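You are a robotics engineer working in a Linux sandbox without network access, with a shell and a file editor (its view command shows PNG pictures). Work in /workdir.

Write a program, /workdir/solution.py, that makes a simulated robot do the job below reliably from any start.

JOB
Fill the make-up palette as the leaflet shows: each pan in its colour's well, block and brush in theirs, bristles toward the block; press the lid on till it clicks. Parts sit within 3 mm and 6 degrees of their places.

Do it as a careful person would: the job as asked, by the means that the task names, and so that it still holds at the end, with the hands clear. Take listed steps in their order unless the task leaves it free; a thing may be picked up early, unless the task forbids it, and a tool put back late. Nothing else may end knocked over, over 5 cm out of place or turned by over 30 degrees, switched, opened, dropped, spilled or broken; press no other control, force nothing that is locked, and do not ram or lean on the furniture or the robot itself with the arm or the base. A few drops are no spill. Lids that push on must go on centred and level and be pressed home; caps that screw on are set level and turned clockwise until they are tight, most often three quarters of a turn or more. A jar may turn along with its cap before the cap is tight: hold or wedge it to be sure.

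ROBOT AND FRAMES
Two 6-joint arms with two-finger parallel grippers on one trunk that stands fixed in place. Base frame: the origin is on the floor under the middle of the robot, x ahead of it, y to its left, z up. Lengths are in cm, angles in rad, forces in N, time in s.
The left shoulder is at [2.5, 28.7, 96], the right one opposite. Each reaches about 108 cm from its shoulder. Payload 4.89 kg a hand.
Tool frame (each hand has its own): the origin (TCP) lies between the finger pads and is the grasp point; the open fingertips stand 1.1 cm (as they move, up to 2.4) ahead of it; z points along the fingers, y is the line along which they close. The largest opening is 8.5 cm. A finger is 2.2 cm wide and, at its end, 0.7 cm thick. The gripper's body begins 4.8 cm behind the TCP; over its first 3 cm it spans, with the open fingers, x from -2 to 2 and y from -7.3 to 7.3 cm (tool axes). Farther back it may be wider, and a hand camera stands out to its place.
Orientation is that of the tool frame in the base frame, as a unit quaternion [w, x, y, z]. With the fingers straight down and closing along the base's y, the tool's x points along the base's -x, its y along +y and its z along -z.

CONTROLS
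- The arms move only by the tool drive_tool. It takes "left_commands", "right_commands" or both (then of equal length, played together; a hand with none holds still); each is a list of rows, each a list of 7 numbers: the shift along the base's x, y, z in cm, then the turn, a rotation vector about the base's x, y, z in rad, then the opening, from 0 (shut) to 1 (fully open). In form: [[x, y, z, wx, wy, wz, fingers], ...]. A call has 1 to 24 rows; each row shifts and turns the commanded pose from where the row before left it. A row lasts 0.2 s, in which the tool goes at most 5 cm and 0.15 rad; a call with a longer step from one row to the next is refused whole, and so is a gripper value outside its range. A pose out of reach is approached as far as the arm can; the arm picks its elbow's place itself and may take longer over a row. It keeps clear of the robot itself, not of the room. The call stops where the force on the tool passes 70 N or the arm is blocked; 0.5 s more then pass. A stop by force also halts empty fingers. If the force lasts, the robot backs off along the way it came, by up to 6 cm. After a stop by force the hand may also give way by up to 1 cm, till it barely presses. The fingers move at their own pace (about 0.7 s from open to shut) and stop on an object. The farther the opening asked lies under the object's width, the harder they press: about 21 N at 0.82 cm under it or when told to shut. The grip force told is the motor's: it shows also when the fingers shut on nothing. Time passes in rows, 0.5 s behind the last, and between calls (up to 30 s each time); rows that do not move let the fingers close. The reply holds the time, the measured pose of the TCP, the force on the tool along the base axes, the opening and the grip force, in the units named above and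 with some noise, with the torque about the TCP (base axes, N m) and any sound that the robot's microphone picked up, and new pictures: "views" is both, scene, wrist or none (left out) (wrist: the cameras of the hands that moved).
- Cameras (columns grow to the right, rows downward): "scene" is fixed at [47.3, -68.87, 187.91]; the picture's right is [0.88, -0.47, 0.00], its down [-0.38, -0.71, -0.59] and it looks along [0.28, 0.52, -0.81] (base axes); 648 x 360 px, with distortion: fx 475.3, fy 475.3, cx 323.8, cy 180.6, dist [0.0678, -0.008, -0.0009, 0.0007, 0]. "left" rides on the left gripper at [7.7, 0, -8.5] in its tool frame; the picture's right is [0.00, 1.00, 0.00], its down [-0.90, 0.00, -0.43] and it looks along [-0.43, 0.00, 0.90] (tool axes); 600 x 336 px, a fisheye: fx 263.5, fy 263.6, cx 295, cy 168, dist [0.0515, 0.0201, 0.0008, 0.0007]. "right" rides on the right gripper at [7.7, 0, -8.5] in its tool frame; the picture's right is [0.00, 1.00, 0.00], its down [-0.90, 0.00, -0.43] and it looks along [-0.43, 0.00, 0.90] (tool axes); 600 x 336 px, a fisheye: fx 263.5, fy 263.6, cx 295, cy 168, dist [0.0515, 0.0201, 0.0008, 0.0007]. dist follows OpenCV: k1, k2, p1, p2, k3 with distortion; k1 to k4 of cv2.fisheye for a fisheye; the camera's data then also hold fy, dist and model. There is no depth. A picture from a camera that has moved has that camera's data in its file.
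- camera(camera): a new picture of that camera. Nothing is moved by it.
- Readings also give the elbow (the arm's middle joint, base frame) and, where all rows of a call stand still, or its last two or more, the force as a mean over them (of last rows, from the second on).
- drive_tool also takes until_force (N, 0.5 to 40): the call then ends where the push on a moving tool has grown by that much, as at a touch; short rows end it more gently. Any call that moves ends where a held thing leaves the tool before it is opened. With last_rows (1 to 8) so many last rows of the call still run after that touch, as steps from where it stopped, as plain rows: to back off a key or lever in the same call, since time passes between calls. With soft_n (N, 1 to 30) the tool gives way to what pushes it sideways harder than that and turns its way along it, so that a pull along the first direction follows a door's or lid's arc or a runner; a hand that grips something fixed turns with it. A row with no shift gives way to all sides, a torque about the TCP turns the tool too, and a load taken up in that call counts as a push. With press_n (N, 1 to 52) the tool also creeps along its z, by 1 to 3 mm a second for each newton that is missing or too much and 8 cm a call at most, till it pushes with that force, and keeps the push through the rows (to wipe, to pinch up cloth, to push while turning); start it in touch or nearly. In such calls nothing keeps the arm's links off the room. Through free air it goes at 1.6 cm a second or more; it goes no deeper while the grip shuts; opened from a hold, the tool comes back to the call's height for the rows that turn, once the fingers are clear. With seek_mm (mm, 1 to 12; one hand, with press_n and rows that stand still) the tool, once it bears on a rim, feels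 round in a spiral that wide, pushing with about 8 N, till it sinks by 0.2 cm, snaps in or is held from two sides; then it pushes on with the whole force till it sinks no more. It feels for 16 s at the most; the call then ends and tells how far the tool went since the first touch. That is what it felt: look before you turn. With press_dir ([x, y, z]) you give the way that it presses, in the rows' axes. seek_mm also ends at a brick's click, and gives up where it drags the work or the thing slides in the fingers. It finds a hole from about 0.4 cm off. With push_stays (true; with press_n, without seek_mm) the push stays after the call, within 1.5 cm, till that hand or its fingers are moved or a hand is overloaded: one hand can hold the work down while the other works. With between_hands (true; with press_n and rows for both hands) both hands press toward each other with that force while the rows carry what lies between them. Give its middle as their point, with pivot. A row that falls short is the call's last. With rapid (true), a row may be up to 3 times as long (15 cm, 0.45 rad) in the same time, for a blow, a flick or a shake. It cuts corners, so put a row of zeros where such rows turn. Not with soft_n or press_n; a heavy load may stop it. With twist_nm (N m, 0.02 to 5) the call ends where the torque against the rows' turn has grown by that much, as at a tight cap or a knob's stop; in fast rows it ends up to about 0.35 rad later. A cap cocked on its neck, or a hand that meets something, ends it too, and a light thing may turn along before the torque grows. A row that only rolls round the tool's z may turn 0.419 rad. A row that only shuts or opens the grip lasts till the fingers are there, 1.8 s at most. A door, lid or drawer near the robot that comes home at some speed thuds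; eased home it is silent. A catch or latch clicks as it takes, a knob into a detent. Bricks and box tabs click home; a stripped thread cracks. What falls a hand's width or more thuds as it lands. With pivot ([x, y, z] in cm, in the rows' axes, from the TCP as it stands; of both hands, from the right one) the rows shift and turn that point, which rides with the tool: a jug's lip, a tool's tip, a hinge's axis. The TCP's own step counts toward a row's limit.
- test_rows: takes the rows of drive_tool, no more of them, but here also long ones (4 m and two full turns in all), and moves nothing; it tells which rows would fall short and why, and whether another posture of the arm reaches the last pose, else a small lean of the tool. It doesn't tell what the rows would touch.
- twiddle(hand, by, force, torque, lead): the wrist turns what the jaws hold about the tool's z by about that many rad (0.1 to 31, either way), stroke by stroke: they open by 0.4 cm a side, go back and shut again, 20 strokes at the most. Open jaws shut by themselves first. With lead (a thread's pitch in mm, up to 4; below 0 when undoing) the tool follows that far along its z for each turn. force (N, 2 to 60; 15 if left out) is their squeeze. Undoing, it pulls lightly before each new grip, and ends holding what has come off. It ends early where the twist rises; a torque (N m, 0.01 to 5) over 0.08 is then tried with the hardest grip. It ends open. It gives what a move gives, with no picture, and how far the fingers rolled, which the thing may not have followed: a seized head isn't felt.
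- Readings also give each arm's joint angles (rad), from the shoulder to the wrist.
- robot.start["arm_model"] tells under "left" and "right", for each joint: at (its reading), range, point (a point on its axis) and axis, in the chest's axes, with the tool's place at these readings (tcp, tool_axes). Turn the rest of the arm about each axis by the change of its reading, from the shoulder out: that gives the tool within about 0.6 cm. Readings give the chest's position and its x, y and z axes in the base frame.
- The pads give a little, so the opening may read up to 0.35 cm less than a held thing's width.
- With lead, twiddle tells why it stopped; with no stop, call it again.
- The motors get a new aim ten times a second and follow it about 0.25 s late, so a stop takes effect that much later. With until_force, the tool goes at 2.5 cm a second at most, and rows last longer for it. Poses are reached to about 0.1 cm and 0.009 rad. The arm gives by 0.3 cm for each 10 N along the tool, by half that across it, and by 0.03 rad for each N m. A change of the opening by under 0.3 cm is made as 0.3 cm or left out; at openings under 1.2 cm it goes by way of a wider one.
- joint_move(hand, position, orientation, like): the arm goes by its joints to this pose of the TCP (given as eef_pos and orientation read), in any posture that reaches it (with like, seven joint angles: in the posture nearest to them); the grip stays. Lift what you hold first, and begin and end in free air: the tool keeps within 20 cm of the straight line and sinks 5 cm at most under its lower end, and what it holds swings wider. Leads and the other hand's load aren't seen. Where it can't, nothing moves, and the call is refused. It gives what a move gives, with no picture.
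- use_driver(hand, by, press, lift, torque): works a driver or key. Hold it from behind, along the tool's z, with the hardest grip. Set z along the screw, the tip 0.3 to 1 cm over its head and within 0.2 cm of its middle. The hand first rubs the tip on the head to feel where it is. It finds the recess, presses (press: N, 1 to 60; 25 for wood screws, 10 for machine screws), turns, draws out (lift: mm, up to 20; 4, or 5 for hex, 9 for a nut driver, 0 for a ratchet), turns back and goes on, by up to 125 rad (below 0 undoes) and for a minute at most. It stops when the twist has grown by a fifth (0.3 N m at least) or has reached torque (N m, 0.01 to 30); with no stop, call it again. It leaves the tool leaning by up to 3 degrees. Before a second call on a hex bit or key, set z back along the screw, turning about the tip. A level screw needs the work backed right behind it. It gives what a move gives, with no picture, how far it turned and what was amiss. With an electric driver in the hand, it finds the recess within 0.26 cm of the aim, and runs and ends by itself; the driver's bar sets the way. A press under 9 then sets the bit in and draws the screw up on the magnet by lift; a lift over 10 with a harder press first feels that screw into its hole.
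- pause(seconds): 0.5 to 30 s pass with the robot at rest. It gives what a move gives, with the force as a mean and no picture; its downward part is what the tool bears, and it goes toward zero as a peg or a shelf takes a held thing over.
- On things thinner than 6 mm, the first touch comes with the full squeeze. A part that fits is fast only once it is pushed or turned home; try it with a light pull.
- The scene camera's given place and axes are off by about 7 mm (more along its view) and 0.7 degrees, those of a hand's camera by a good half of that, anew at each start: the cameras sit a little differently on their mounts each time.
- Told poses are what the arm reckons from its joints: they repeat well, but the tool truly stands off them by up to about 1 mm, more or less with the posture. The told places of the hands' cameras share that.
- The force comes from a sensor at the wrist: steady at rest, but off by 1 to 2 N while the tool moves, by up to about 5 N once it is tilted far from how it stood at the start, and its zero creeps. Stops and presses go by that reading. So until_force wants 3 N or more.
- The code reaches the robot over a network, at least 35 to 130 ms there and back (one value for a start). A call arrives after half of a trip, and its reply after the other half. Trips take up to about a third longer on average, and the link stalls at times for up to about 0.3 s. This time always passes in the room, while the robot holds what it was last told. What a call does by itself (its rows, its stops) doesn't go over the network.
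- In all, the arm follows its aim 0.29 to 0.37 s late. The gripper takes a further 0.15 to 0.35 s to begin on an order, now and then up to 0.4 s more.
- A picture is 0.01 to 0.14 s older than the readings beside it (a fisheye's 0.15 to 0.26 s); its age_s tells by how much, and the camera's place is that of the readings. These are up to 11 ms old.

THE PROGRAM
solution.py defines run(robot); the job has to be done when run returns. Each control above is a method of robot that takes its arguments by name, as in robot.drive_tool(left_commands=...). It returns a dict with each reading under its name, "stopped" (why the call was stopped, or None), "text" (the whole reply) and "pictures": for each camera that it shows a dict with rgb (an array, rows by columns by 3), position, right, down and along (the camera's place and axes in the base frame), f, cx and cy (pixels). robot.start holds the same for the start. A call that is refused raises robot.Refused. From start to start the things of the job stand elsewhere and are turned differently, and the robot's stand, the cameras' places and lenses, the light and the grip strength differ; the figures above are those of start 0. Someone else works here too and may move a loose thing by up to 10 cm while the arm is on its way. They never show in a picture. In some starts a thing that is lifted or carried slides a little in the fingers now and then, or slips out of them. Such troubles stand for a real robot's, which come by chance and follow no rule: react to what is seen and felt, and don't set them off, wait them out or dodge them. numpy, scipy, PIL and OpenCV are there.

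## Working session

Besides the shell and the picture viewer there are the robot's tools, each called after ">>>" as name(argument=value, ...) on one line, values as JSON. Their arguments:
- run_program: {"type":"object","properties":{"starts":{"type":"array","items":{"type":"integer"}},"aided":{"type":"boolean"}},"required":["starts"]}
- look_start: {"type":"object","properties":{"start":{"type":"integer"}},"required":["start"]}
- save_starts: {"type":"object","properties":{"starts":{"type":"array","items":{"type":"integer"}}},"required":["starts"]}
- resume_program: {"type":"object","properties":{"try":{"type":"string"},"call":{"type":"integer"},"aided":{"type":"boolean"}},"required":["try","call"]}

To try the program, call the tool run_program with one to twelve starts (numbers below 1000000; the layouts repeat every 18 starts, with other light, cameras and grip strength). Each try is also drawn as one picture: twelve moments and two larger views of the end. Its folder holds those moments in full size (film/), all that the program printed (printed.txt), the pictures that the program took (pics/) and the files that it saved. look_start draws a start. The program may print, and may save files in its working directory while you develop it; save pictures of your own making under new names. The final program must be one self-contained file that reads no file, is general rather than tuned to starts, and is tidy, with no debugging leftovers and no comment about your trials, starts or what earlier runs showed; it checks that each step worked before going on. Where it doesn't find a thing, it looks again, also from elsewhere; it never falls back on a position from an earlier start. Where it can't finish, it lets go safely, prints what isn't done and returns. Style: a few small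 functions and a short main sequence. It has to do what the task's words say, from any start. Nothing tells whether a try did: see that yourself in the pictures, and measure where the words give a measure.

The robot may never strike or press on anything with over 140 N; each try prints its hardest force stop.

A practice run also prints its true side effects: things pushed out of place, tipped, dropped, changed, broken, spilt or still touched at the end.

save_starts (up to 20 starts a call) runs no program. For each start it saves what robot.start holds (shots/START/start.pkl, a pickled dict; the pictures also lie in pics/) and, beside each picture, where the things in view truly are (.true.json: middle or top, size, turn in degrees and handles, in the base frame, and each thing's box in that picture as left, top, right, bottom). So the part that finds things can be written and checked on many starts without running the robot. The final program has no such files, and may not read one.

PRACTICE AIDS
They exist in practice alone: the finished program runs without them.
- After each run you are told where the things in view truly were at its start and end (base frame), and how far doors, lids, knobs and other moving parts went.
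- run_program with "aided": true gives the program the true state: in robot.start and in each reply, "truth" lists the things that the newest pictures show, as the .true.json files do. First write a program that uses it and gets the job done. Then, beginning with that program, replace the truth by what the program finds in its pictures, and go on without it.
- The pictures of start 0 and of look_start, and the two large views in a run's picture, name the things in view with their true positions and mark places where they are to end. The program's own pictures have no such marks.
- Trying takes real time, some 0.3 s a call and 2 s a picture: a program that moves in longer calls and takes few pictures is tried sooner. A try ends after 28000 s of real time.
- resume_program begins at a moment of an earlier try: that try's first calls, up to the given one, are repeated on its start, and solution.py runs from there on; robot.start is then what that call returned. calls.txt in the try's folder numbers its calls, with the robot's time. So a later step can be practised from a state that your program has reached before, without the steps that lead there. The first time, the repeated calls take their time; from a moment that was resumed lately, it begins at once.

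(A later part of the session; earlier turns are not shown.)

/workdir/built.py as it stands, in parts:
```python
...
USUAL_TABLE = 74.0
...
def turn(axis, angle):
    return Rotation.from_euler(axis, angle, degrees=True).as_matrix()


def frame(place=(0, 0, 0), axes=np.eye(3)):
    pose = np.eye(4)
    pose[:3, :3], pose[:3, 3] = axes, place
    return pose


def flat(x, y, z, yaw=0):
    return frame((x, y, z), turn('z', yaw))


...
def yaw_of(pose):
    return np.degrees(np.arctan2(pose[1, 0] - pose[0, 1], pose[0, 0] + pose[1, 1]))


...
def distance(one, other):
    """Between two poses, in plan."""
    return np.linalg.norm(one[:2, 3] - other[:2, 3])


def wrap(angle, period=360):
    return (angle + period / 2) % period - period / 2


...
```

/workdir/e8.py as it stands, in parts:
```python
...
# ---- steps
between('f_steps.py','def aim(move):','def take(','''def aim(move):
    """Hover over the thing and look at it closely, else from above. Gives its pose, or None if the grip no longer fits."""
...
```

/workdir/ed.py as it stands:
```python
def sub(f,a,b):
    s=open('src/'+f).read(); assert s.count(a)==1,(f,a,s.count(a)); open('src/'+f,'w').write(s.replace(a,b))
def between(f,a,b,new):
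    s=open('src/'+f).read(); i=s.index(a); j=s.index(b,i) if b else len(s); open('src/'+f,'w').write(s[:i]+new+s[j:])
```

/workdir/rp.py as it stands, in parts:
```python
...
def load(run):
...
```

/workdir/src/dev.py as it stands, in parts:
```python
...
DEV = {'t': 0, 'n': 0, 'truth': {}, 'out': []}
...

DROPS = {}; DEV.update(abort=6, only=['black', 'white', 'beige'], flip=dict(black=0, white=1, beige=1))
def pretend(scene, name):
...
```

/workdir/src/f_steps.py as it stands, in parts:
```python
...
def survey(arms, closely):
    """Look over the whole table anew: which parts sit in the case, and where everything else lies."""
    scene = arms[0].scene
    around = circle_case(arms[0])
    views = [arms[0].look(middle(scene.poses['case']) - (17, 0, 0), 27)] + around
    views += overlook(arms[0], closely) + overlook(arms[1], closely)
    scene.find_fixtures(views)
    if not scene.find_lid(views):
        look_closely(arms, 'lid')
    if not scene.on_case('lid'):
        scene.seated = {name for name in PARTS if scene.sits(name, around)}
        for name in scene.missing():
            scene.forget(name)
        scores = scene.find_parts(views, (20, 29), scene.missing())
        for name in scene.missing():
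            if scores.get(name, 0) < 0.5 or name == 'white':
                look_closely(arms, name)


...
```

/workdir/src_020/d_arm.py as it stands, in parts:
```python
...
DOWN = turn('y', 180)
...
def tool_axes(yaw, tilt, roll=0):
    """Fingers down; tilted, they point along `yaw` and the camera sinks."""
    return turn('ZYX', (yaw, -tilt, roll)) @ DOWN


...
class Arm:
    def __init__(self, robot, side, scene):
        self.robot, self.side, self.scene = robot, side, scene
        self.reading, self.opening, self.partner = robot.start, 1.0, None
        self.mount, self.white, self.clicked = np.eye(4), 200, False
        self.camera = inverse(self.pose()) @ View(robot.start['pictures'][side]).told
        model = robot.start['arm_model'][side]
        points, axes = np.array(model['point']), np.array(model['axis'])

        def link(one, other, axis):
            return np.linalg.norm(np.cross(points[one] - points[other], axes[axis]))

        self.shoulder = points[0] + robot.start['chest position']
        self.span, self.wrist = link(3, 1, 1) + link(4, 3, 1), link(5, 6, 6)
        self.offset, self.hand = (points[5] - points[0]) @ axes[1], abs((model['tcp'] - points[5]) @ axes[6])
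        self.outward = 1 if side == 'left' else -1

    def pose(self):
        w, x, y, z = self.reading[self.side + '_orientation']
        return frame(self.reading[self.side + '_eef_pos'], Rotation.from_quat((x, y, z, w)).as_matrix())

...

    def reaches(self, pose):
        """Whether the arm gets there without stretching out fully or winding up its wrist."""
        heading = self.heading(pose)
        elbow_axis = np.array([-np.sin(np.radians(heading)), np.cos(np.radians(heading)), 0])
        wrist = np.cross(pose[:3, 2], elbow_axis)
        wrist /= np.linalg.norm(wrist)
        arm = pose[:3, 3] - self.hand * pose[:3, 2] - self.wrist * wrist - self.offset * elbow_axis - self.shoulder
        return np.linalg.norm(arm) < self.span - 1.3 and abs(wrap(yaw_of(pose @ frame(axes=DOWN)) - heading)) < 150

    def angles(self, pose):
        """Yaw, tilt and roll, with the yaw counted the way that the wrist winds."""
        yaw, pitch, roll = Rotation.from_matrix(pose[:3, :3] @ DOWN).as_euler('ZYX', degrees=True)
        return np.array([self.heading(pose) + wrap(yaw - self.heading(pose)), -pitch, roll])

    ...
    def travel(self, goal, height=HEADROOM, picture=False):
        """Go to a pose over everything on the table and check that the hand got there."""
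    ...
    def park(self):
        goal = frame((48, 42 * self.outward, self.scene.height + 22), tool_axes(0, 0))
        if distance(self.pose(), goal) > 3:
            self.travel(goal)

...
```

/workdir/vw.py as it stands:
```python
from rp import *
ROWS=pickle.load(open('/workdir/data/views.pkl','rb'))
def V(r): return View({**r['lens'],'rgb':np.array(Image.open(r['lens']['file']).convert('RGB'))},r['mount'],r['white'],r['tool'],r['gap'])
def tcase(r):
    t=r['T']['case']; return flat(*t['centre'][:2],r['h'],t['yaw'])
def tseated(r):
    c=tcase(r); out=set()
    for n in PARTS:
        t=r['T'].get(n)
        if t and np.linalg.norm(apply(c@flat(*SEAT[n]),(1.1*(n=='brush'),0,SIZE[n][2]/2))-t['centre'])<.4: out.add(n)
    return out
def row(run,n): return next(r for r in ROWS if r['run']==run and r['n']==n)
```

View /workdir/tmp/x.png

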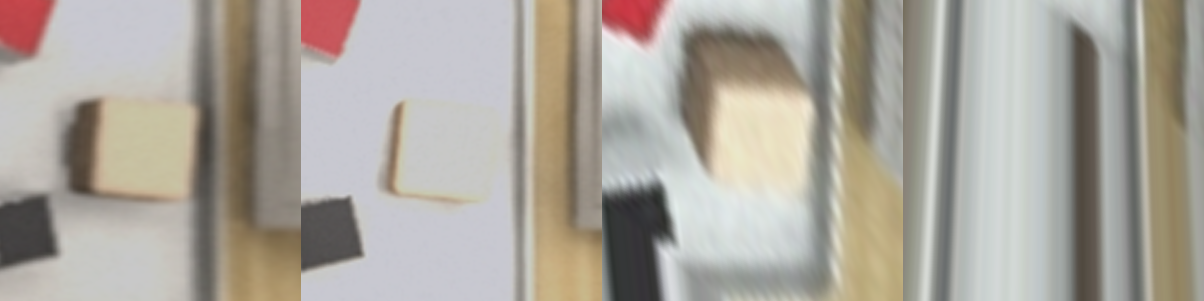

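```bash
cd /workdir; python3 - <<'E'
from ed import *
sub('f_steps.py',"if scores.get(name, 0) < 0.5 or name == 'white':","if closely or scores.get(name, 0) < 0.5 or name in ('black', 'white'):  # bare metal passes for these two")
sub('d_arm.py',"""        self.outward = 1 if side == 'left' else -1
""","""        self.outward = 1 if side == 'left' else -1
        self.home = frame((48, 42 * self.outward, USUAL_TABLE + 22), DOWN)
""")
between('d_arm.py',"    def reaches(","    def angles(",'''    def reaches(self, pose):
        """Whether the arm gets there without stretching out fully, winding up its wrist or meeting the parked hand."""
        heading, back = self.heading(pose), pose @ flat(0, 0, -self.hand)
        elbow_axis = turn('z', heading)[:, 1]
        wrist = np.cross(pose[:3, 2], elbow_axis)
        arm = back[:3, 3] - self.wrist * wrist / np.linalg.norm(wrist) - self.offset * elbow_axis - self.shoulder
        winding = abs(wrap(yaw_of(pose @ frame(axes=DOWN)) - heading))
        return np.linalg.norm(arm) < self.span - 1.3 and winding < 150 and distance(back, self.partner.home) > 27

''')
sub('d_arm.py',"""        goal = frame((48, 42 * self.outward, self.scene.height + 22), tool_axes(0, 0))
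        if distance(self.pose(), goal) > 3:
            self.travel(goal)""","""        if distance(self.pose(), self.home) > 3:
            self.travel(self.home)""")
sub('d_arm.py',"elbow_axis = turn('z', heading)[:, 1]","elbow_axis = np.array([-np.sin(np.radians(heading)), np.cos(np.radians(heading)), 0])")
sub('dev.py',"DROPS = {}; DEV.update(abort=6, only=['black', 'white', 'beige'], flip=dict(black=0, white=1, beige=1))","DROPS = dict(brown=.5, red=.5, blue=.5, block=.6, brush=.6, lid=.6); DEV.update(abort=14)")
E
python3 mk.py; cat > t63.py <<'E'
import pickle,glob,sys
from tl import *
import types
rows=[]
for f in sorted(glob.glob('runs/02[01]*/calls.pkl')):
    fh=open(f,'rb'); best={'left':999,'right':999}; st=None
    while True:
        try: n,kw,r=pickle.load(fh)
        except EOFError: break
        if st is None: st=r; hand=abs((np.array(r['arm_model']['left']['tcp'])-np.array(r['arm_model']['left']['point'][5]))@np.array(r['arm_model']['left']['axis'][6])); continue
        for side,o in (('left',-1),('right',1)):
            if side+'_commands' in kw:
                w,x,y,z=r[side+'_orientation']; R=Rotation.from_quat((x,y,z,w)).as_matrix(); b=np.array(r[side+'_eef_pos'])-hand*R[:,2]
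                best[side]=min(best[side],np.hypot(b[0]-48,b[1]-42*o))
    print(f[5:16],{k:round(v) for k,v in best.items()},round(hand,1),end=' | ')
E
python3 t63.py
```

```text
1629 lines
020_start72 {'left': 37, 'right': 41} 24.2 | 020_start78 {'left': 29, 'right': 38} 24.2 | 020_start79 {'left': 41, 'right': 37} 24.2 | 020_start80 {'left': 36, 'right': 39} 24.2 | 020_start81 {'left': 34, 'right': 36} 24.2 | 020_start82 {'left': 40, 'right': 32} 24.2 | 020_start83 {'left': 36, 'right': 29} 24.2 | 020_start84 {'left': 38, 'right': 37} 24.2 | 020_start85 {'left': 28, 'right': 35} 24.2 | 020_start86 {'left': 41, 'right': 42} 24.2 | 020_start87 {'left': 39, 'right': 31} 24.2 | 020_start88 {'left': 37, 'right': 33} 24.2 | 021_start54 {'left': 36, 'right': 41} 24.2 | 021_start55 {'left': 36, 'right': 14} 24.2 | 021_start58 {'left': 45, 'right': 26} 24.2 | 021_start61 {'left': 42, 'right': 36} 24.2 | 
```

```bash
cd /workdir; python3 - <<'E'
from ed import *
sub('d_arm.py',"""        self.home = frame((48, 42 * self.outward, USUAL_TABLE + 22), DOWN)
""","""
    def home(self):
        return frame((48, 42 * self.outward, self.scene.height + 22), DOWN)
""")
sub('d_arm.py',"distance(back, self.partner.home) > 27","distance(back, self.partner.home()) > 24")
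sub('d_arm.py',"""self.home) > 3:
            self.travel(self.home)""","""self.home()) > 3:
            self.travel(self.home())""")
E
python3 mk.py
```

```text
1631 lines
```

>>> run_program(starts=[62,63,64,67,68,69,70,71], aided=true)

```text
start 62: the program ran to its end; ended at 1015 s after 326 calls; force stops 0; side effects: none; picture: runs/022_start62/film.png
truly, at the start (base frame, cm): palette case middle [93.4, 14.2, 75.0], turned -90.0 degrees; white pan middle [82.6, -23.9, 74.6], turned 49.0 degrees; beige pan middle [79.2, 48.8, 74.6], turned 93.0 degrees; brown pan middle [79.7, -13.6, 75.0], turned -108.0 degrees; black pan middle [90.4, 46.9, 74.6], turned 76.0 degrees; yellow pan middle [87.0, 40.7, 75.0], turned -98.0 degrees; orange pan middle [89.3, -24.4, 74.6], turned 124.0 degrees; red pan middle [97.1, 31.1, 75.0], turned -14.0 degrees; pink pan middle [86.1, -9.2, 75.0], turned -100.0 degrees; green pan middle [91.9, -9.2, 75.0], turned -79.0 degrees; teal pan middle [92.7, 42.4, 75.0], turned 93.0 degrees; blue pan middle [80.3, 33.2, 75.0], turned -78.0 degrees; purple pan middle [80.3, -9.2, 75.0], turned -91.0 degrees; blending block middle [104.5, 38.2, 74.8], turned -167.0 degrees; lip brush middle [96.8, -12.3, 75.0], turned -6.0 degrees; palette lid middle [74.3, 11.5, 75.9], turned -83.0 degrees
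truly, at the end (base frame, cm): palette case middle [93.4, 14.8, 75.0], turned -90.0 degrees; white pan middle [97.8, 24.1, 75.4], turned 90.0 degrees; beige pan middle [97.8, 19.7, 75.4], turned 90.0 degrees; brown pan middle [97.7, 15.3, 75.4], turned 0.0 degrees; black pan middle [97.7, 10.9, 75.4], turned 0.0 degrees; yellow pan middle [93.4, 24.1, 75.4], turned -90.0 degrees; orange pan middle [93.4, 19.7, 75.4], turned 180.0 degrees; red pan middle [93.4, 15.3, 75.4], turned 0.0 degrees; pink pan middle [93.3, 11.0, 75.4], turned -90.0 degrees; green pan middle [89.1, 24.2, 75.4], turned -90.0 degrees; teal pan middle [89.0, 19.8, 75.4], turned 0.0 degrees; blue pan middle [89.0, 15.4, 75.4], turned -91.0 degrees; purple pan middle [89.0, 11.0, 75.4], turned -90.0 degrees; blending block middle [97.1, 6.2, 75.5], turned 180.0 degrees; lip brush middle [91.1, 6.2, 75.8], turned -90.0 degrees; palette lid middle [93.4, 14.8, 76.7], turned -90.0 degrees
Once more: the brown slipped out.
Once more: the red slipped out.
Once more: the lid slipped out.
Once more: not in place: brush.
The palette is filled and shut.

start 63: the program ran to its end; ended at 1456 s after 407 calls; force stops 0; side effects: none; picture: runs/022_start63/film.png
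truly, at the start (base frame, cm): palette case middle [92.5, 6.0, 75.0], turned -93.0 degrees; white pan middle [90.1, -27.6, 74.6], turned -68.0 degrees; beige pan middle [86.1, 34.8, 75.0], turned -90.0 degrees; brown pan middle [84.6, -29.7, 74.6], turned 28.0 degrees; black pan middle [91.9, 34.8, 75.0], turned -103.0 degrees; yellow pan middle [86.1, 42.1, 74.6], turned -49.0 degrees; orange pan middle [90.5, -19.8, 75.0], turned -109.0 degrees; red pan middle [91.9, 28.2, 75.0], turned -81.0 degrees; pink pan middle [86.1, -14.2, 75.0], turned -100.0 degrees; green pan middle [91.9, -14.2, 75.0], turned -79.0 degrees; teal pan middle [86.4, 26.3, 75.0], turned -167.0 degrees; blue pan middle [79.6, 25.8, 75.0], turned -94.0 degrees; purple pan middle [80.3, -14.2, 75.0], turned -91.0 degrees; blending block middle [96.8, 31.5, 75.1], turned -84.0 degrees; lip brush middle [96.8, -17.3, 75.0], turned -6.0 degrees; palette lid middle [74.2, 5.4, 75.9], turned 93.0 degrees
truly, at the end (base frame, cm): palette case middle [92.6, 6.2, 75.0], turned -93.0 degrees; white pan middle [97.5, 15.3, 75.4], turned 87.0 degrees; beige pan middle [97.2, 10.9, 75.4], turned -93.0 degrees; brown pan middle [97.0, 6.5, 75.4], turned 87.0 degrees; black pan middle [96.8, 2.2, 75.4], turned -93.0 degrees; yellow pan middle [93.1, 15.6, 75.4], turned -3.0 degrees; orange pan middle [92.8, 11.2, 75.4], turned -93.0 degrees; red pan middle [92.6, 6.8, 75.4], turned 87.0 degrees; pink pan middle [92.4, 2.4, 75.4], turned -93.0 degrees; green pan middle [88.7, 15.8, 75.4], turned -93.0 degrees; teal pan middle [88.5, 11.4, 75.4], turned -93.0 degrees; blue pan middle [88.2, 7.0, 75.4], turned -3.0 degrees; purple pan middle [88.0, 2.7, 75.4], turned -93.0 degrees; blending block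 middle [96.0, -2.6, 75.5], turned 177.0 degrees; lip brush middle [89.8, -2.2, 75.8], turned -93.0 degrees; palette lid middle [92.6, 6.2, 76.7], turned 87.0 degrees
Once more: the left hand was stopped: stopped in row 9 (left hand): the held thing left the tool; the commanded pose is now the measured one.
Once more: the red slipped out.
Once more: the red is not to be seen.
Once more: the red is not to be seen.
Once more: the red is not to be seen.
Once more: the block slipped out.
The palette is filled and shut.

start 64: the program ran to its end; ended at 1194 s after 362 calls; force stops 0; side effects: none; picture: runs/022_start64/film.png
truly, at the start (base frame, cm): palette case middle [88.4, 17.8, 75.0], turned -94.0 degrees; white pan middle [74.8, -12.3, 75.0], turned -73.0 degrees; beige pan middle [77.6, 46.2, 75.0], turned 149.0 degrees; brown pan middle [78.4, -20.5, 74.6], turned 14.0 degrees; black pan middle [87.1, 52.2, 74.6], turned -45.0 degrees; yellow pan middle [81.5, 53.5, 74.6], turned -118.0 degrees; orange pan middle [84.4, -18.2, 74.6], turned 104.0 degrees; red pan middle [86.9, 38.2, 75.0], turned -81.0 degrees; pink pan middle [80.2, -5.3, 75.0], turned -96.0 degrees; green pan middle [92.1, -8.2, 75.0], turned -114.0 degrees; teal pan middle [79.2, 40.2, 75.0], turned -27.0 degrees; blue pan middle [73.7, 40.8, 75.0], turned 166.0 degrees; purple pan middle [74.4, -5.7, 75.0], turned -87.0 degrees; blending block middle [91.8, 41.5, 75.1], turned -84.0 degrees; lip brush middle [93.9, 2.2, 74.6], turned 80.0 degrees; palette lid middle [69.2, 15.7, 75.9], turned -94.0 degrees
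truly, at the end (base frame, cm): palette case middle [88.5, 17.9, 75.0], turned -94.0 degrees; white pan middle [93.5, 27.0, 75.4], turned -94.0 degrees; beige pan middle [93.2, 22.6, 75.4], turned 86.0 degrees; brown pan middle [92.9, 18.2, 75.4], turned 86.0 degrees; black pan middle [92.6, 13.9, 75.4], turned -94.0 degrees; yellow pan middle [89.1, 27.3, 75.4], turned 176.0 degrees; orange pan middle [88.8, 22.9, 75.4], turned 176.0 degrees; red pan middle [88.5, 18.5, 75.4], turned -94.0 degrees; pink pan middle [88.2, 14.1, 75.4], turned -94.0 degrees; green pan middle [84.8, 27.6, 75.4], turned -94.0 degrees; teal pan middle [84.4, 23.2, 75.4], turned -4.0 degrees; blue pan middle [84.2, 18.8, 75.4], turned 176.0 degrees; purple pan middle [83.8, 14.4, 75.4], turned -94.0 degrees; blending block middle [91.7, 9.1, 75.5], turned -4.0 degrees; lip brush middle [85.5, 9.5, 75.8], turned -94.0 degrees; palette lid middle [88.5, 17.9, 76.7], turned -94.0 degrees
Once more: the brown slipped out.
Once more: the left hand was stopped: stopped in row 10 (left hand): the held thing left the tool; the commanded pose is now the measured one.
Once more: the blue slipped out.
Once more: the brush slipped out.
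Once more: the block slipped out.
The palette is filled and shut.

start 67: the program ran to its end; ended at 741 s after 256 calls; force stops 0; side effects: none; picture: runs/022_start67/film.png
truly, at the start (base frame, cm): palette case middle [90.0, 6.8, 75.0], turned -90.0 degrees; white pan middle [80.7, -29.6, 74.6], turned -120.0 degrees; beige pan middle [73.7, 41.3, 74.6], turned -12.0 degrees; brown pan middle [81.1, -20.8, 75.0], turned -76.0 degrees; black pan middle [86.9, 34.8, 75.0], turned -103.0 degrees; yellow pan middle [82.0, 42.2, 74.6], turned 139.0 degrees; orange pan middle [75.0, -23.2, 75.0], turned -107.0 degrees; red pan middle [86.1, 25.6, 75.0], turned 158.0 degrees; pink pan middle [81.1, -14.2, 75.0], turned -100.0 degrees; green pan middle [86.9, -14.2, 75.0], turned -79.0 degrees; teal pan middle [78.2, 27.1, 75.0], turned 149.0 degrees; blue pan middle [73.5, 28.5, 75.0], turned -80.0 degrees; purple pan middle [75.3, -14.2, 75.0], turned -91.0 degrees; blending block middle [91.8, 31.5, 75.1], turned -84.0 degrees; lip brush middle [91.8, -17.3, 75.0], turned -6.0 degrees; palette lid middle [68.7, 5.4, 75.9], turned -85.0 degrees
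truly, at the end (base frame, cm): palette case middle [91.2, 7.1, 75.0], turned -90.0 degrees; white pan middle [95.6, 16.5, 75.4], turned -90.0 degrees; beige pan middle [95.6, 12.1, 75.4], turned -90.0 degrees; brown pan middle [95.6, 7.7, 75.4], turned -90.0 degrees; black pan middle [95.6, 3.3, 75.4], turned -90.0 degrees; yellow pan middle [91.2, 16.5, 75.4], turned 90.0 degrees; orange pan middle [91.2, 12.1, 75.4], turned 0.0 degrees; red pan middle [91.2, 7.7, 75.4], turned -90.0 degrees; pink pan middle [91.2, 3.4, 75.4], turned -90.0 degrees; green pan middle [86.8, 16.5, 75.4], turned -90.0 degrees; teal pan middle [86.8, 12.1, 75.4], turned 90.0 degrees; blue pan middle [86.9, 7.7, 75.4], turned -90.0 degrees; purple pan middle [86.9, 3.3, 75.4], turned -90.0 degrees; blending block middle [95.1, -1.4, 75.5], turned -90.0 degrees; lip brush middle [88.9, -1.5, 75.8], turned 90.0 degrees; palette lid middle [91.2, 7.1, 76.7], turned -90.0 degrees
Once more: the brown slipped out.
Once more: the brush slipped out.
The palette is filled and shut.

start 68: the program ran to its end; ended at 1285 s after 396 calls; force stops 0; side effects: none; picture: runs/022_start68/film.png
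truly, at the start (base frame, cm): palette case middle [92.5, 11.3, 75.0], turned -90.0 degrees; white pan middle [90.0, -22.4, 74.6], turned -161.0 degrees; beige pan middle [86.1, 39.8, 75.0], turned -90.0 degrees; brown pan middle [81.5, -15.0, 75.0], turned -123.0 degrees; black pan middle [91.9, 39.8, 75.0], turned -103.0 degrees; yellow pan middle [86.5, 49.1, 74.6], turned 158.0 degrees; orange pan middle [91.9, -15.8, 75.0], turned -94.0 degrees; red pan middle [91.7, 31.1, 75.0], turned 111.0 degrees; pink pan middle [86.1, -9.2, 75.0], turned -100.0 degrees; green pan middle [91.9, -9.2, 75.0], turned -79.0 degrees; teal pan middle [85.9, 30.5, 75.0], turned -4.0 degrees; blue pan middle [79.1, 35.5, 75.0], turned -138.0 degrees; purple pan middle [80.3, -9.2, 75.0], turned -91.0 degrees; blending block middle [96.8, 36.5, 75.1], turned -84.0 degrees; lip brush middle [96.8, -12.3, 75.0], turned -6.0 degrees; palette lid middle [72.8, 12.6, 75.9], turned -94.0 degrees
truly, at the end (base frame, cm): palette case middle [92.5, 11.9, 75.0], turned -91.0 degrees; white pan middle [97.0, 21.3, 75.4], turned 179.0 degrees; beige pan middle [96.9, 16.9, 75.4], turned -91.0 degrees; brown pan middle [96.9, 12.5, 75.4], turned -91.0 degrees; black pan middle [96.8, 8.1, 75.4], turned -91.0 degrees; yellow pan middle [92.6, 21.3, 75.4], turned 179.0 degrees; orange pan middle [92.6, 16.9, 75.4], turned -1.0 degrees; red pan middle [92.5, 12.5, 75.4], turned 179.0 degrees; pink pan middle [92.5, 8.1, 75.4], turned -91.0 degrees; green pan middle [88.2, 21.4, 75.4], turned -91.0 degrees; teal pan middle [88.2, 17.0, 75.4], turned -91.0 degrees; blue pan middle [88.1, 12.6, 75.4], turned -1.0 degrees; purple pan middle [88.1, 8.2, 75.4], turned -91.0 degrees; blending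 block middle [96.2, 3.3, 75.5], turned -90.0 degrees; lip brush middle [90.1, 3.4, 75.8], turned -91.0 degrees; palette lid middle [92.5, 11.9, 76.7], turned -90.0 degrees
Once more: the red slipped out.
Once more: the blue slipped out.
Once more: the brush slipped out.
Once more: the fingers did not get round the brush.
Once more: the fingers did not get round the brush.
Once more: the lid slipped out.
The palette is filled and shut.

start 69: the program ran to its end; ended at 1587 s after 453 calls; force stops 0; side effects: none; picture: runs/022_start69/film.png
truly, at the start (base frame, cm): palette case middle [87.9, 20.7, 75.0], turned -87.0 degrees; white pan middle [75.9, -3.6, 75.0], turned 172.0 degrees; beige pan middle [77.4, 48.1, 75.0], turned -36.0 degrees; brown pan middle [80.3, -14.8, 74.6], turned 93.0 degrees; black pan middle [86.9, 49.8, 75.0], turned -103.0 degrees; yellow pan middle [71.8, 56.8, 74.6], turned -24.0 degrees; orange pan middle [86.1, -12.5, 74.6], turned 77.0 degrees; red pan middle [90.0, 44.2, 75.0], turned -30.0 degrees; pink pan middle [81.1, 0.8, 75.0], turned -100.0 degrees; green pan middle [99.6, -3.5, 74.6], turned -49.0 degrees; teal pan middle [84.7, 56.1, 74.6], turned -179.0 degrees; blue pan middle [75.3, 43.2, 75.0], turned -78.0 degrees; purple pan middle [75.3, 0.8, 75.0], turned -91.0 degrees; blending block middle [102.7, 47.8, 74.8], turned 178.0 degrees; lip brush middle [87.0, -1.5, 75.0], turned 157.0 degrees; palette lid middle [68.4, 23.1, 75.9], turned -86.0 degrees
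truly, at the end (base frame, cm): palette case middle [88.0, 21.3, 75.0], turned -87.0 degrees; white pan middle [91.9, 30.9, 75.4], turned -87.0 degrees; beige pan middle [92.1, 26.5, 75.4], turned -87.0 degrees; brown pan middle [92.3, 22.1, 75.4], turned 93.0 degrees; black pan middle [92.6, 17.7, 75.4], turned -87.0 degrees; yellow pan middle [87.4, 30.6, 75.4], turned -87.0 degrees; orange pan middle [87.7, 26.3, 75.4], turned -86.0 degrees; red pan middle [88.0, 21.9, 75.4], turned 3.0 degrees; pink pan middle [88.2, 17.5, 75.4], turned -87.0 degrees; green pan middle [83.1, 30.4, 75.4], turned 4.0 degrees; teal pan middle [83.3, 26.0, 75.4], turned 93.0 degrees; blue pan middle [83.6, 21.6, 75.4], turned -86.0 degrees; purple pan middle [83.8, 17.2, 75.4], turned -87.0 degrees; blending block middle [92.2, 12.9, 75.5], turned 3.0 degrees; lip brush middle [80.6, 11.9, 75.6], turned -7.0 degrees; palette lid middle [68.4, 23.1, 75.9], turned -86.0 degrees
Once more: the brown slipped out.
Once more: the brush slipped out.
Once more: the brush is not to be seen.
Once more: the brush is not to be seen.
Once more: the brush is not to be seen.
Once more: the block slipped out.
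Once more: the brush does not go in.
Once more: the brush is not to be seen.
Once more: the brush is not to be seen.
Once more: the brush is not to be seen.
Not in place: brush, lid

start 70: the program ran to its end; ended at 1420 s after 378 calls; force stops 0; side effects: none; picture: runs/022_start70/film.png
truly, at the start (base frame, cm): palette case middle [89.5, 18.2, 75.0], turned -84.0 degrees; white pan middle [80.1, -9.1, 75.0], turned -59.0 degrees; beige pan middle [81.1, 44.8, 75.0], turned -90.0 degrees; brown pan middle [74.4, -18.0, 74.6], turned 87.0 degrees; black pan middle [86.9, 44.8, 75.0], turned -103.0 degrees; yellow pan middle [76.9, 54.3, 74.6], turned 39.0 degrees; orange pan middle [74.6, -12.3, 75.0], turned 47.0 degrees; red pan middle [86.0, 35.6, 75.0], turned -160.0 degrees; pink pan middle [81.1, -4.2, 75.0], turned -100.0 degrees; green pan middle [86.9, -4.2, 75.0], turned -79.0 degrees; teal pan middle [80.5, 35.8, 75.0], turned -70.0 degrees; blue pan middle [74.8, 36.6, 75.0], turned -145.0 degrees; purple pan middle [75.3, -4.2, 75.0], turned -91.0 degrees; blending block middle [91.8, 41.5, 75.1], turned -84.0 degrees; lip brush middle [91.8, -7.3, 75.0], turned -6.0 degrees; palette lid middle [70.4, 17.3, 75.9], turned -91.0 degrees
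truly, at the end (base frame, cm): palette case middle [89.6, 18.8, 75.0], turned -84.0 degrees; white pan middle [93.0, 28.5, 75.4], turned 6.0 degrees; beige pan middle [93.4, 24.1, 75.4], turned -84.0 degrees; brown pan middle [93.9, 19.8, 75.4], turned -84.0 degrees; black pan middle [94.3, 15.4, 75.4], turned -84.0 degrees; yellow pan middle [88.6, 28.1, 75.4], turned 6.0 degrees; orange pan middle [89.1, 23.7, 75.4], turned 96.0 degrees; red pan middle [89.5, 19.4, 75.4], turned -84.0 degrees; pink pan middle [90.0, 15.0, 75.4], turned -84.0 degrees; green pan middle [84.3, 27.6, 75.4], turned -84.0 degrees; teal pan middle [84.7, 23.3, 75.4], turned 6.0 degrees; blue pan middle [85.2, 18.9, 75.4], turned 96.0 degrees; purple pan middle [85.6, 14.6, 75.4], turned -84.0 degrees; blending block middle [94.2, 10.6, 75.5], turned -84.0 degrees; lip brush middle [88.2, 9.9, 75.8], turned -84.0 degrees; palette lid middle [89.6, 18.8, 76.7], turned -84.0 degrees
Once more: the brown slipped out.
Once more: the brown is not to be seen.
Once more: the brown is not to be seen.
Once more: the brown is not to be seen.
Once more: the red slipped out.
Once more: no way to take the red.
The palette is filled and shut.

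start 71: the program ran to its end; ended at 1451 s after 356 calls; force stops 0; side effects: none; picture: runs/022_start71/film.png
truly, at the start (base frame, cm): palette case middle [92.8, 10.2, 75.0], turned -86.0 degrees; white pan middle [80.3, -15.8, 75.0], turned -77.0 degrees; beige pan middle [85.1, 39.7, 75.0], turned -92.0 degrees; brown pan middle [87.3, -14.3, 75.0], turned 95.0 degrees; black pan middle [90.9, 39.5, 75.0], turned -105.0 degrees; yellow pan middle [79.3, 40.0, 75.0], turned -89.0 degrees; orange pan middle [85.9, -25.5, 74.6], turned 52.0 degrees; red pan middle [90.6, 32.9, 75.0], turned -84.0 degrees; pink pan middle [86.1, -9.2, 75.0], turned -100.0 degrees; green pan middle [92.8, -12.5, 75.0], turned 112.0 degrees; teal pan middle [85.9, 32.8, 75.0], turned 100.0 degrees; blue pan middle [79.0, 33.4, 75.0], turned -81.0 degrees; purple pan middle [80.3, -9.2, 75.0], turned -91.0 degrees; blending block middle [96.5, 31.9, 75.1], turned 85.0 degrees; lip brush middle [96.8, -12.3, 75.0], turned -6.0 degrees; palette lid middle [73.5, 11.6, 75.9], turned -90.0 degrees
truly, at the end (base frame, cm): palette case middle [92.7, 10.5, 75.0], turned -86.0 degrees; white pan middle [96.5, 20.1, 75.4], turned -86.0 degrees; beige pan middle [96.7, 15.7, 75.4], turned -86.0 degrees; brown pan middle [97.0, 11.3, 75.4], turned 94.0 degrees; black pan middle [97.4, 7.0, 75.4], turned -86.0 degrees; yellow pan middle [92.1, 19.8, 75.4], turned -86.0 degrees; orange pan middle [92.4, 15.4, 75.4], turned 94.0 degrees; red pan middle [94.7, 26.4, 74.6], turned -88.0 degrees; pink pan middle [93.0, 6.6, 75.4], turned -86.0 degrees; green pan middle [87.7, 19.5, 75.4], turned 94.0 degrees; teal pan middle [88.0, 15.1, 75.4], turned 94.0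 degrees; blue pan middle [88.3, 10.7, 75.4], turned -176.0 degrees; purple pan middle [88.6, 6.4, 75.4], turned -86.0 degrees; blending block middle [97.1, 2.1, 75.5], turned 94.0 degrees; lip brush middle [91.1, 1.7, 75.8], turned -86.0 degrees; palette lid middle [73.5, 11.6, 75.9], turned -90.0 degrees
Once more: the brown slipped out.
Once more: the red slipped out.
Once more: the red is not to be seen.
Once more: the red is not to be seen.
Once more: the red is not to be seen.
Once more: the brush slipped out.
Once more: the red is not to be seen.
Once more: the red is not to be seen.
Once more: the red is not to be seen.
Once more: the red is not to be seen.
Not in place: red, lid
```

```bash
cd /workdir; python3 lg.py '022*' '!|end' | cut -c1-330; for s in 63 70 71; do echo $s; grep "fallen\|part red\|part brown" runs/022_start$s/log.txt | cut -c1-130 | uniq -f2 | head -14; done
```

```text
== runs/022_start62/log.txt
38 133s brown  L20/-107>0c2.2 !NOTE drop brown 11 14 !brown slipped out [survey]
105 326s red  L5/-13>0c5.2 down0.28 g2.85 !NOTE drop red 5 7 !red slipped out [survey] sits* beige 0.95 0.15 4.3 sits* red 0.86 0.73 20.6 -red
243 733s lid  L10/-83>-90c1.0 !NOTE drop lid 3 6 !lid slipped out [survey]
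265 814s lid  R-0/94>90c3.2 relay i0.13 sits* brush 0.71 0.31 1.9 !not in place: brush [survey] sits* brush 0.78 0.55 1.8 -brush
315 986s lid  L10/-91>-90c1.0 i0.11 !HEARD snap press-0.
end 323 1008s
== runs/022_start63/log.txt
60 194s beige  L15/0>-3c0.7 !left hand was stopped: stopped in row 9 (left hand): held thing left t [survey]
130 424s red  L10/9>-3c0.6 -block !NOTE drop red 3 6 !red slipped out [survey] -red !red is not to be seen [survey] -red !red is not to be seen [survey] -red !red is not to be seen [survey] -red
297 1088s block  L30/7>-3c2.7 g3.44 !NOTE drop block 3 6 !block slipped out case:0.96/0.16,-0.26 [survey] -red
396 1427s lid  L25/-87>-93c1.6 i0.18 !HEARD snap press0.04
end 404 1449s
== runs/022_start64/log.txt
40 132s brown  L15/-77>-4c0.8 g2.79 !NOTE drop brown 10 13 !brown slipped out [survey] -black -brown
134 510s pink  L-0/-6>-4c0.1 g2.79 !left hand was stopped: stopped in row 10 (left hand): held thing left  [survey] sits* beige 0.91 0.13 4.1 sits* pink 0.98 0.46 12.1 -pink
212 747s blue  L20/-13>-4c0.8 g2.79 !NOTE drop blue 5 8 !blue slipped out [survey]
268 904s brush  R20/26>-4c1.1 g1.01 !NOTE drop brush 4 7 !brush slipped out [survey]
304 1014s block  L5/94>-4c0.6 g3.53 !NOTE drop block 7 10 !block slipped out [survey]
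349 1158s lid  L0/-93>-94c0.8 g1.01 i0.22 i0.22 !HEARD snap press-0.1
end 359 1186s
== runs/022_start67/log.txt
39 135s brown  L25/-75>0c1.4 g2.79 !NOTE drop brown 6 9 !brown slipped out [survey]
176 508s brush  R20/84>-0c1.4 g1.01 !NOTE drop brush 9 12 !brush slipped out [survey]
240 700s lid  L10/-85>-90c0.9 g1.01 h0.83/0.28 i0.06 press-0.01 press-0.47 i0.05 !HEARD snap press-0.05
end 253 735s
== runs/022_start68/log.txt
91 261s red  L15/-69>-1c1.0 g2.8 !NOTE drop red 8 11 !red slipped out [survey] -red
177 530s blue  L15/-138>-0c1.9 g2.8 !NOTE drop blue 18 21 !blue slipped out [survey] -blue
241 751s brush  R30/84>-1c1.6 g0.99 !NOTE drop brush 10 13 !brush slipped out [survey] sits* pink 0.94 0.14 4.9
265 841s brush  L30/-85>-31c9.2w relay -brush brush:0.66/0.04,-0.22 g6.31 !fingers did not get round brush [survey] sits* pink 0.90 0.15 4.3
298 958s brush  L30/-85>-31c9.3w relay -brush brush:0.66/0.01,-0.31 g6.31 !fingers did not get round brush [survey]
351 1135s lid  L10/-94>-91c1.0 g0.99 !NOTE drop lid 5 8 !lid slipped out [survey]
385 1255s lid  L10/-91>-91c1.0 g0.99 i0.13 !HEARD snap press-0.02
end 393 1277s
== runs/022_start69/log.txt
40 137s brown  L10/4>4c0.7 !NOTE drop brown 8 11 !brown slipped out [survey] -brown
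215 624s brush  R20/33>3c1.1 g1.01 !NOTE drop brush 7 10 !brush slipped out [survey] -brush !brush is not to be seen [survey] -brush !brush is not to be seen [survey] -brush !brush is not to be seen [survey] -brush
307 990s block  L35/-2>-87c2.6 g3.47 !NOTE drop block 13 16 !block slipped out [survey] -pink -brush
390 1350s brush  L-2/-6>-27c2.5 relay g1.21 h0.55/-0.17 i1.27 h0.60/-0.19 i1.23 h0.60/-0.21 i1.22 !brush does not go in [survey] -brush !brush is not to be seen [survey] -brush !brush is not to be seen [survey] -brush !brush is not to be seen
end 452 1579s
== runs/022_start70/log.txt
40 138s brown  L5/-93>5c0.8 g2.8 !NOTE drop brown 10 13 !brown slipped out [survey] -brown !brown is not to be seen [survey] -brown !brown is not to be seen [survey] -brown !brown is not to be seen [survey] -brown
166 710s red  L20/-69>6c1.2 g2.8 !NOTE drop red 5 8 !red slipped out [survey] -brown
188 799s red  L20/-63>-24c11.0[tw-20 ro0] relay red:0.36/0.16,0.02 red:1.00/-0.58,-0.73 !no way to take red [survey] -brown
365 1384s lid  L0/-91>-84c0.8 i0.25 i0.24 !HEARD snap press0.13
end 375 1413s
== runs/022_start71/log.txt
40 138s brown  L30/4>4c1.7 !NOTE drop brown 8 10 !brown slipped out [survey]
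86 278s red  L5/7>5c0.5 -block !NOTE drop red 3 6 !red slipped out [survey] -red !red is not to be seen [survey] -red !red is not to be seen [survey] -red !red is not to be seen [survey] -red
236 891s brush  R30/84>4c1.6 !NOTE drop brush 10 13 !brush slipped out [survey] -red -brush
283 1074s block  L30/-5>5c3.2 g3.48 i0.5 i0.31 [survey] -red !red is not to be seen [survey] -red !red is not to be seen [survey] -red !red is not to be seen [survey] -red !red is not to be seen
end 355 1418s
63
 28   81s  part brown 0.56 [ 84.7  -29.61  74.01] yaw 28.6 lean 0 E[0.1  0.09 0.06] 1
 28   81s  part red 0.78 [91.76 28.16 74.41] yaw 8.8 lean 0 E[-0.14 -0.04  0.06] -0
 40  146s  part brown 0.64 [ 84.7  -29.55  74.01] yaw 28.0 lean 0 E[0.1  0.15 0.06] -0
 50  170s  part brown 0.79 [ 68.04 -13.1   74.01] yaw -31.3 lean 0 E[-0.16 -0.    0.06] 1
 76  233s  part red 0.79 [91.78 28.16 74.41] yaw 8.8 lean 0 E[-0.12 -0.04  0.06] -0
 82  280s  fallen beige beige 0.96 [96.79 12.99 75.19] yaw -1.7 lean 3 E[-0.17 -0.01 -0.06] 0
131  428s  part red 0.95 [91.73 28.21 74.41] yaw 9.0 lean 0 E[-0.17  0.01  0.06] -0
146  462s  part red 0.00 -
320 1167s  fallen red upturned pan 0.99 [93.04 20.59 73.9 ] yaw -36.9 lean 4 E[-0.1   0.07 -0.05] 0 tilt180
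325 1212s  fallen block block 0.73 [96.78 23.66 74.75] yaw -2.3 lean 28 E[ 0.03  0.31 -0.38] -2 tilt44
378 1367s  part red 0.64 [ 68.23 -14.71  74.01] yaw -32.4 lean 0 E[0.13 0.09 0.06] 1
380 1386s  part red 0.00 -
381 1389s  part red 0.68 [ 68.52 -21.44  74.01] yaw -33.7 lean 0 E[-0.18  0.06  0.06] 0
383 1395s  part red 0.74 [ 68.51 -21.41  74.01] yaw -33.6 lean 0 E[-0.19  0.09  0.06] 0
70
 28   78s  part brown 0.70 [ 74.54 -18.2   74.05] yaw -3.0 lean 0 E[ 0.14 -0.2   0.1 ] 0
 28   78s  part red 0.73 [85.98 35.65 74.45] yaw 19.9 lean 0 E[-0.02  0.05  0.1 ] -0
 41  143s  part brown 0.65 [ 74.54 -17.87  74.05] yaw -4.3 lean 0 E[0.14 0.13 0.1 ] -1
 56  180s  part brown 0.00 -
 56  180s  part red 0.71 [85.97 35.65 74.45] yaw 18.9 lean 0 E[-0.03  0.05  0.1 ] -1
 83  309s  part brown 0.00 -
 83  309s  part red 0.76 [86.09 35.63 74.45] yaw 20.5 lean 0 E[0.09 0.03 0.1 ] 0
 98  414s  part brown 0.00 -
 98  414s  part red 0.72 [85.99 35.66 74.45] yaw 19.7 lean 0 E[-0.01  0.06  0.1 ] -0
125  543s  part brown 0.00 -
125  543s  part red 0.81 [85.98 35.68 74.45] yaw 20.6 lean 0 E[-0.02  0.08  0.1 ] 1
167  714s  part red 0.77 [86.02 35.72 74.45] yaw 19.5 lean 0 E[0.02 0.12 0.1 ] -1
182  752s  part brown 0.00 -
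182  752s  part red 0.63 [88.07 30.68 74.05] yaw 47.0 lean 0 E[ 0.57  0.88 -1.2 ] -1
71
 28   79s  part brown 0.74 [ 87.29 -14.33  74.45] yaw 4.4 lean 0 E[-0.01 -0.03  0.1 ] -1
 28   79s  part red 0.82 [90.67 32.95 74.45] yaw 6.6 lean 0 E[0.07 0.05 0.1 ] 1
 41  141s  part brown 1.00 [ 87.3  -14.27  74.45] yaw 5.1 lean 0 E[-0.    0.03  0.1 ] 0
 56  179s  part red 0.82 [90.67 32.98 74.45] yaw 7.2 lean 0 E[0.07 0.08 0.1 ] 1
 87  281s  part red 0.85 [90.66 33.   74.45] yaw 6.6 lean 0 E[0.06 0.1  0.1 ] 1
102  318s  part red 0.00 -
264 1027s  fallen brush brush 0.95 [91.72 -1.25 75.26] yaw 18.1 lean 1 E[0.07 0.09 0.04] 0
304 1131s  part red 0.00 -
```

```bash
cd /workdir; cat rp.py sv.py | head -70; cat t59.py | head -30; ls runs/022_start71/pics | head -5; ls runs/022_start71/pics | wc -l
```

```text
from tl import *
import tl,os,re
def load(run):
    d=f'/workdir/runs/{run}'; f=open(d+'/calls.pkl','rb'); C=[]
    while True:
        try: C.append(pickle.load(f))
        except EOFError: break
    pics=sorted(glob.glob(d+'/pics/*.png'),key=lambda p:int(os.path.basename(p).split('_')[0]))
    pics=[p for p in pics if not os.path.basename(p).startswith('000')]; i=0
    for n,(name,kw,r) in enumerate(C):
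        for k,p in r['pictures'].items():
            if n==0: p['file']=f'{d}/pics/000_{k}.png'
            else:
                p['file']=pics[i]; i+=1; assert p['file'].endswith(k+'.png'),(n,k,p['file'])
    return C
def full(r):
    for p in r['pictures'].values():
        if p['rgb'] is None: p['rgb']=np.array(Image.open(p['file']).convert('RGB'))
    return r
class Done(BaseException): pass
class Replay:
    class Refused(Exception): pass
    def __init__(s,C,upto=10**9): s.C=C; s.i=0; s.start=full(C[0][2]); s.upto=min(upto,len(C)-1)
    def __getattr__(s,name):
        def call(**kw):
            s.i+=1
            if s.i>s.upto: raise Done()
            return full(s.C[s.i][2])
        return call
def source(run):
    """the run's own program as a module dict"""
    g={}; exec(compile(open(f'/workdir/runs/{run}/solution.py').read(),'sol','exec'),g); return g
def harvest(run,funcs,upto=10**9):
    """replay the run's own program; record the arguments and results of some functions"""
    import copy
    g=source(run); g['DEV']['quiet']=True; out=[]
    def wrapf(name,f):
        def w(*a,**k):
            rec=dict(f=name,n=g['DEV']['n'],truth=dict(g['DEV']['truth']),args=[pack(x) for x in a]); out.append(rec)
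            r=f(*a,**k); rec['res']=pack(r); rec['after']=[pack(x) for x in a if type(x).__name__=='Scene']; return r
        return w
    def pack(x):
        t=type(x).__name__
        if t=='View': return dict(view=1,lens={**x.lens,'rgb':None},mount=x.mount.copy(),white=x.white,tool=x.tool,gap=x.gap)
        if t=='Scene': return dict(scene=1,poses={k:v.copy() for k,v in x.poses.items()},seated=set(x.seated),height=x.height)
        if t=='Move': return dict(move=1,side=x.arm.side,grip=x.grip._asdict(),source=x.source,target=x.target,final=x.final,scene=pack(x.arm.scene))
        if t=='Arm': return x.side
        if isinstance(x,np.ndarray): return x.copy()
        if isinstance(x,list): return [pack(y) for y in x]
        return x
    for n in funcs: g[n]=wrapf(n,g[n])
    try: g['run'](Replay(load(run),upto))
    except Done: pass
    return out
def unview(d):
    return View({**d['lens'],'rgb':np.array(Image.open(d['lens']['file']).convert('RGB'))},d['mount'],d['white'],d['tool'],d['gap'])
def unscene(d):
    s=Scene(); s.poses=dict(d['poses']); s.seated=set(d['seated']); s.height=d['height']; return s
def draw(v,items,c,r=45,k=4,text=''):
    M=np.array([[-k,0,k*(r+c[0])],[0,-k,k*(r+c[1])]],float); im=cv2.warpAffine(v.rgb,M,(2*r*k,2*r*k),flags=cv2.INTER_CUBIC).clip(0,255).astype(np.uint8)
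    for px,col in items:
        for p in px: cv2.circle(im,tuple(np.round((M@[*p,1])*8).astype(int)),9,col,-1,cv2.LINE_AA,3)
    cv2.putText(im,text,(3,14),0,.5,(255,255,0),1)
    return im
def modelpx(v,pose,model): return np.vstack([v.pixels(apply(pose,e[:,:3])) for e,_ in model(v,pose)])
def foundpx(v,pose,model,reach=.1): return np.vstack([find_edges(v,pose,e,s,reach)[1] for e,s in model(v,pose)])
if __name__=='__main__':
    for run in sys.argv[1:]:
        pickle.dump(harvest(run,['in_hand','follow_case','sits','aim','take_stock','set_down','take']),open(f'data/h{run}.pkl','wb'))
from rp import *
from vw import *
import time
from multiprocessing import Pool
seen=pickle.load(open('tmp/tumbled.pkl','rb'))
def pick(k,ns,count=4):
    c=np.array(k[2]); vs=[V(row(k[0],n)) for n in ns[:40]]
    vs=[v for v in vs if v.sees(c+grid(1.6,1.6,1.6).reshape(-1,3)).all()]
    vs.sort(key=lambda v:np.linalg.norm(v.eye()-c)); out=[]
    for v in vs:
        if all(np.linalg.norm(v.eye()-o.eye())>5 for o in out): out.append(v)
    return out[:count]
def oblong(shade,size):
    sides=[]
    for axis in (0,1):
        length=round(.75*size[1-axis])
        mean=cv2.blur(shade,(1,length) if axis else (length,1))
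        slope=np.linalg.norm(np.roll(mean,1,axis)-np.roll(mean,-1,axis),axis=-1)
        slope=maximum_filter(slope,(1,3) if axis else (3,1))
        sides+=[np.roll(slope,side*round(size[axis]/2),axis) for side in(-1,1)]
    inner=(round(.6*size[1]),round(.6*size[0]))
    edge=4/sum(1/(s+1e-3) for s in sides)
    spread=np.sqrt(np.maximum(cv2.blur(shade**2,inner)-cv2.blur(shade,inner)**2,0).sum(-1))
    return edge/(edge+.1+2*spread)
def faces(views,points,size):
    step=points[0,1,0]-points[0,0,0]; px=[round(.96*size[1]/step),round(.96*size[0]/step)]
    yaws=np.arange(0,90 if size[0]==size[1] else 180,7.5)
    tot=0;cnt=0
    for v in views:
        sh=np.log(v.colours(points)+.06); ok=cv2.blur(np.float32(v.sees(points)),(max(px),)*2,borderType=cv2.BORDER_CONSTANT)>.97
        tot=tot+np.array([spun(oblong(spun(sh,y),px),y,cv2.WARP_INVERSE_MAP) for y in yaws])*ok; cnt=cnt+ok
000_left.json
000_left.png
000_right.json
000_right.png
000_scene.json
444
```

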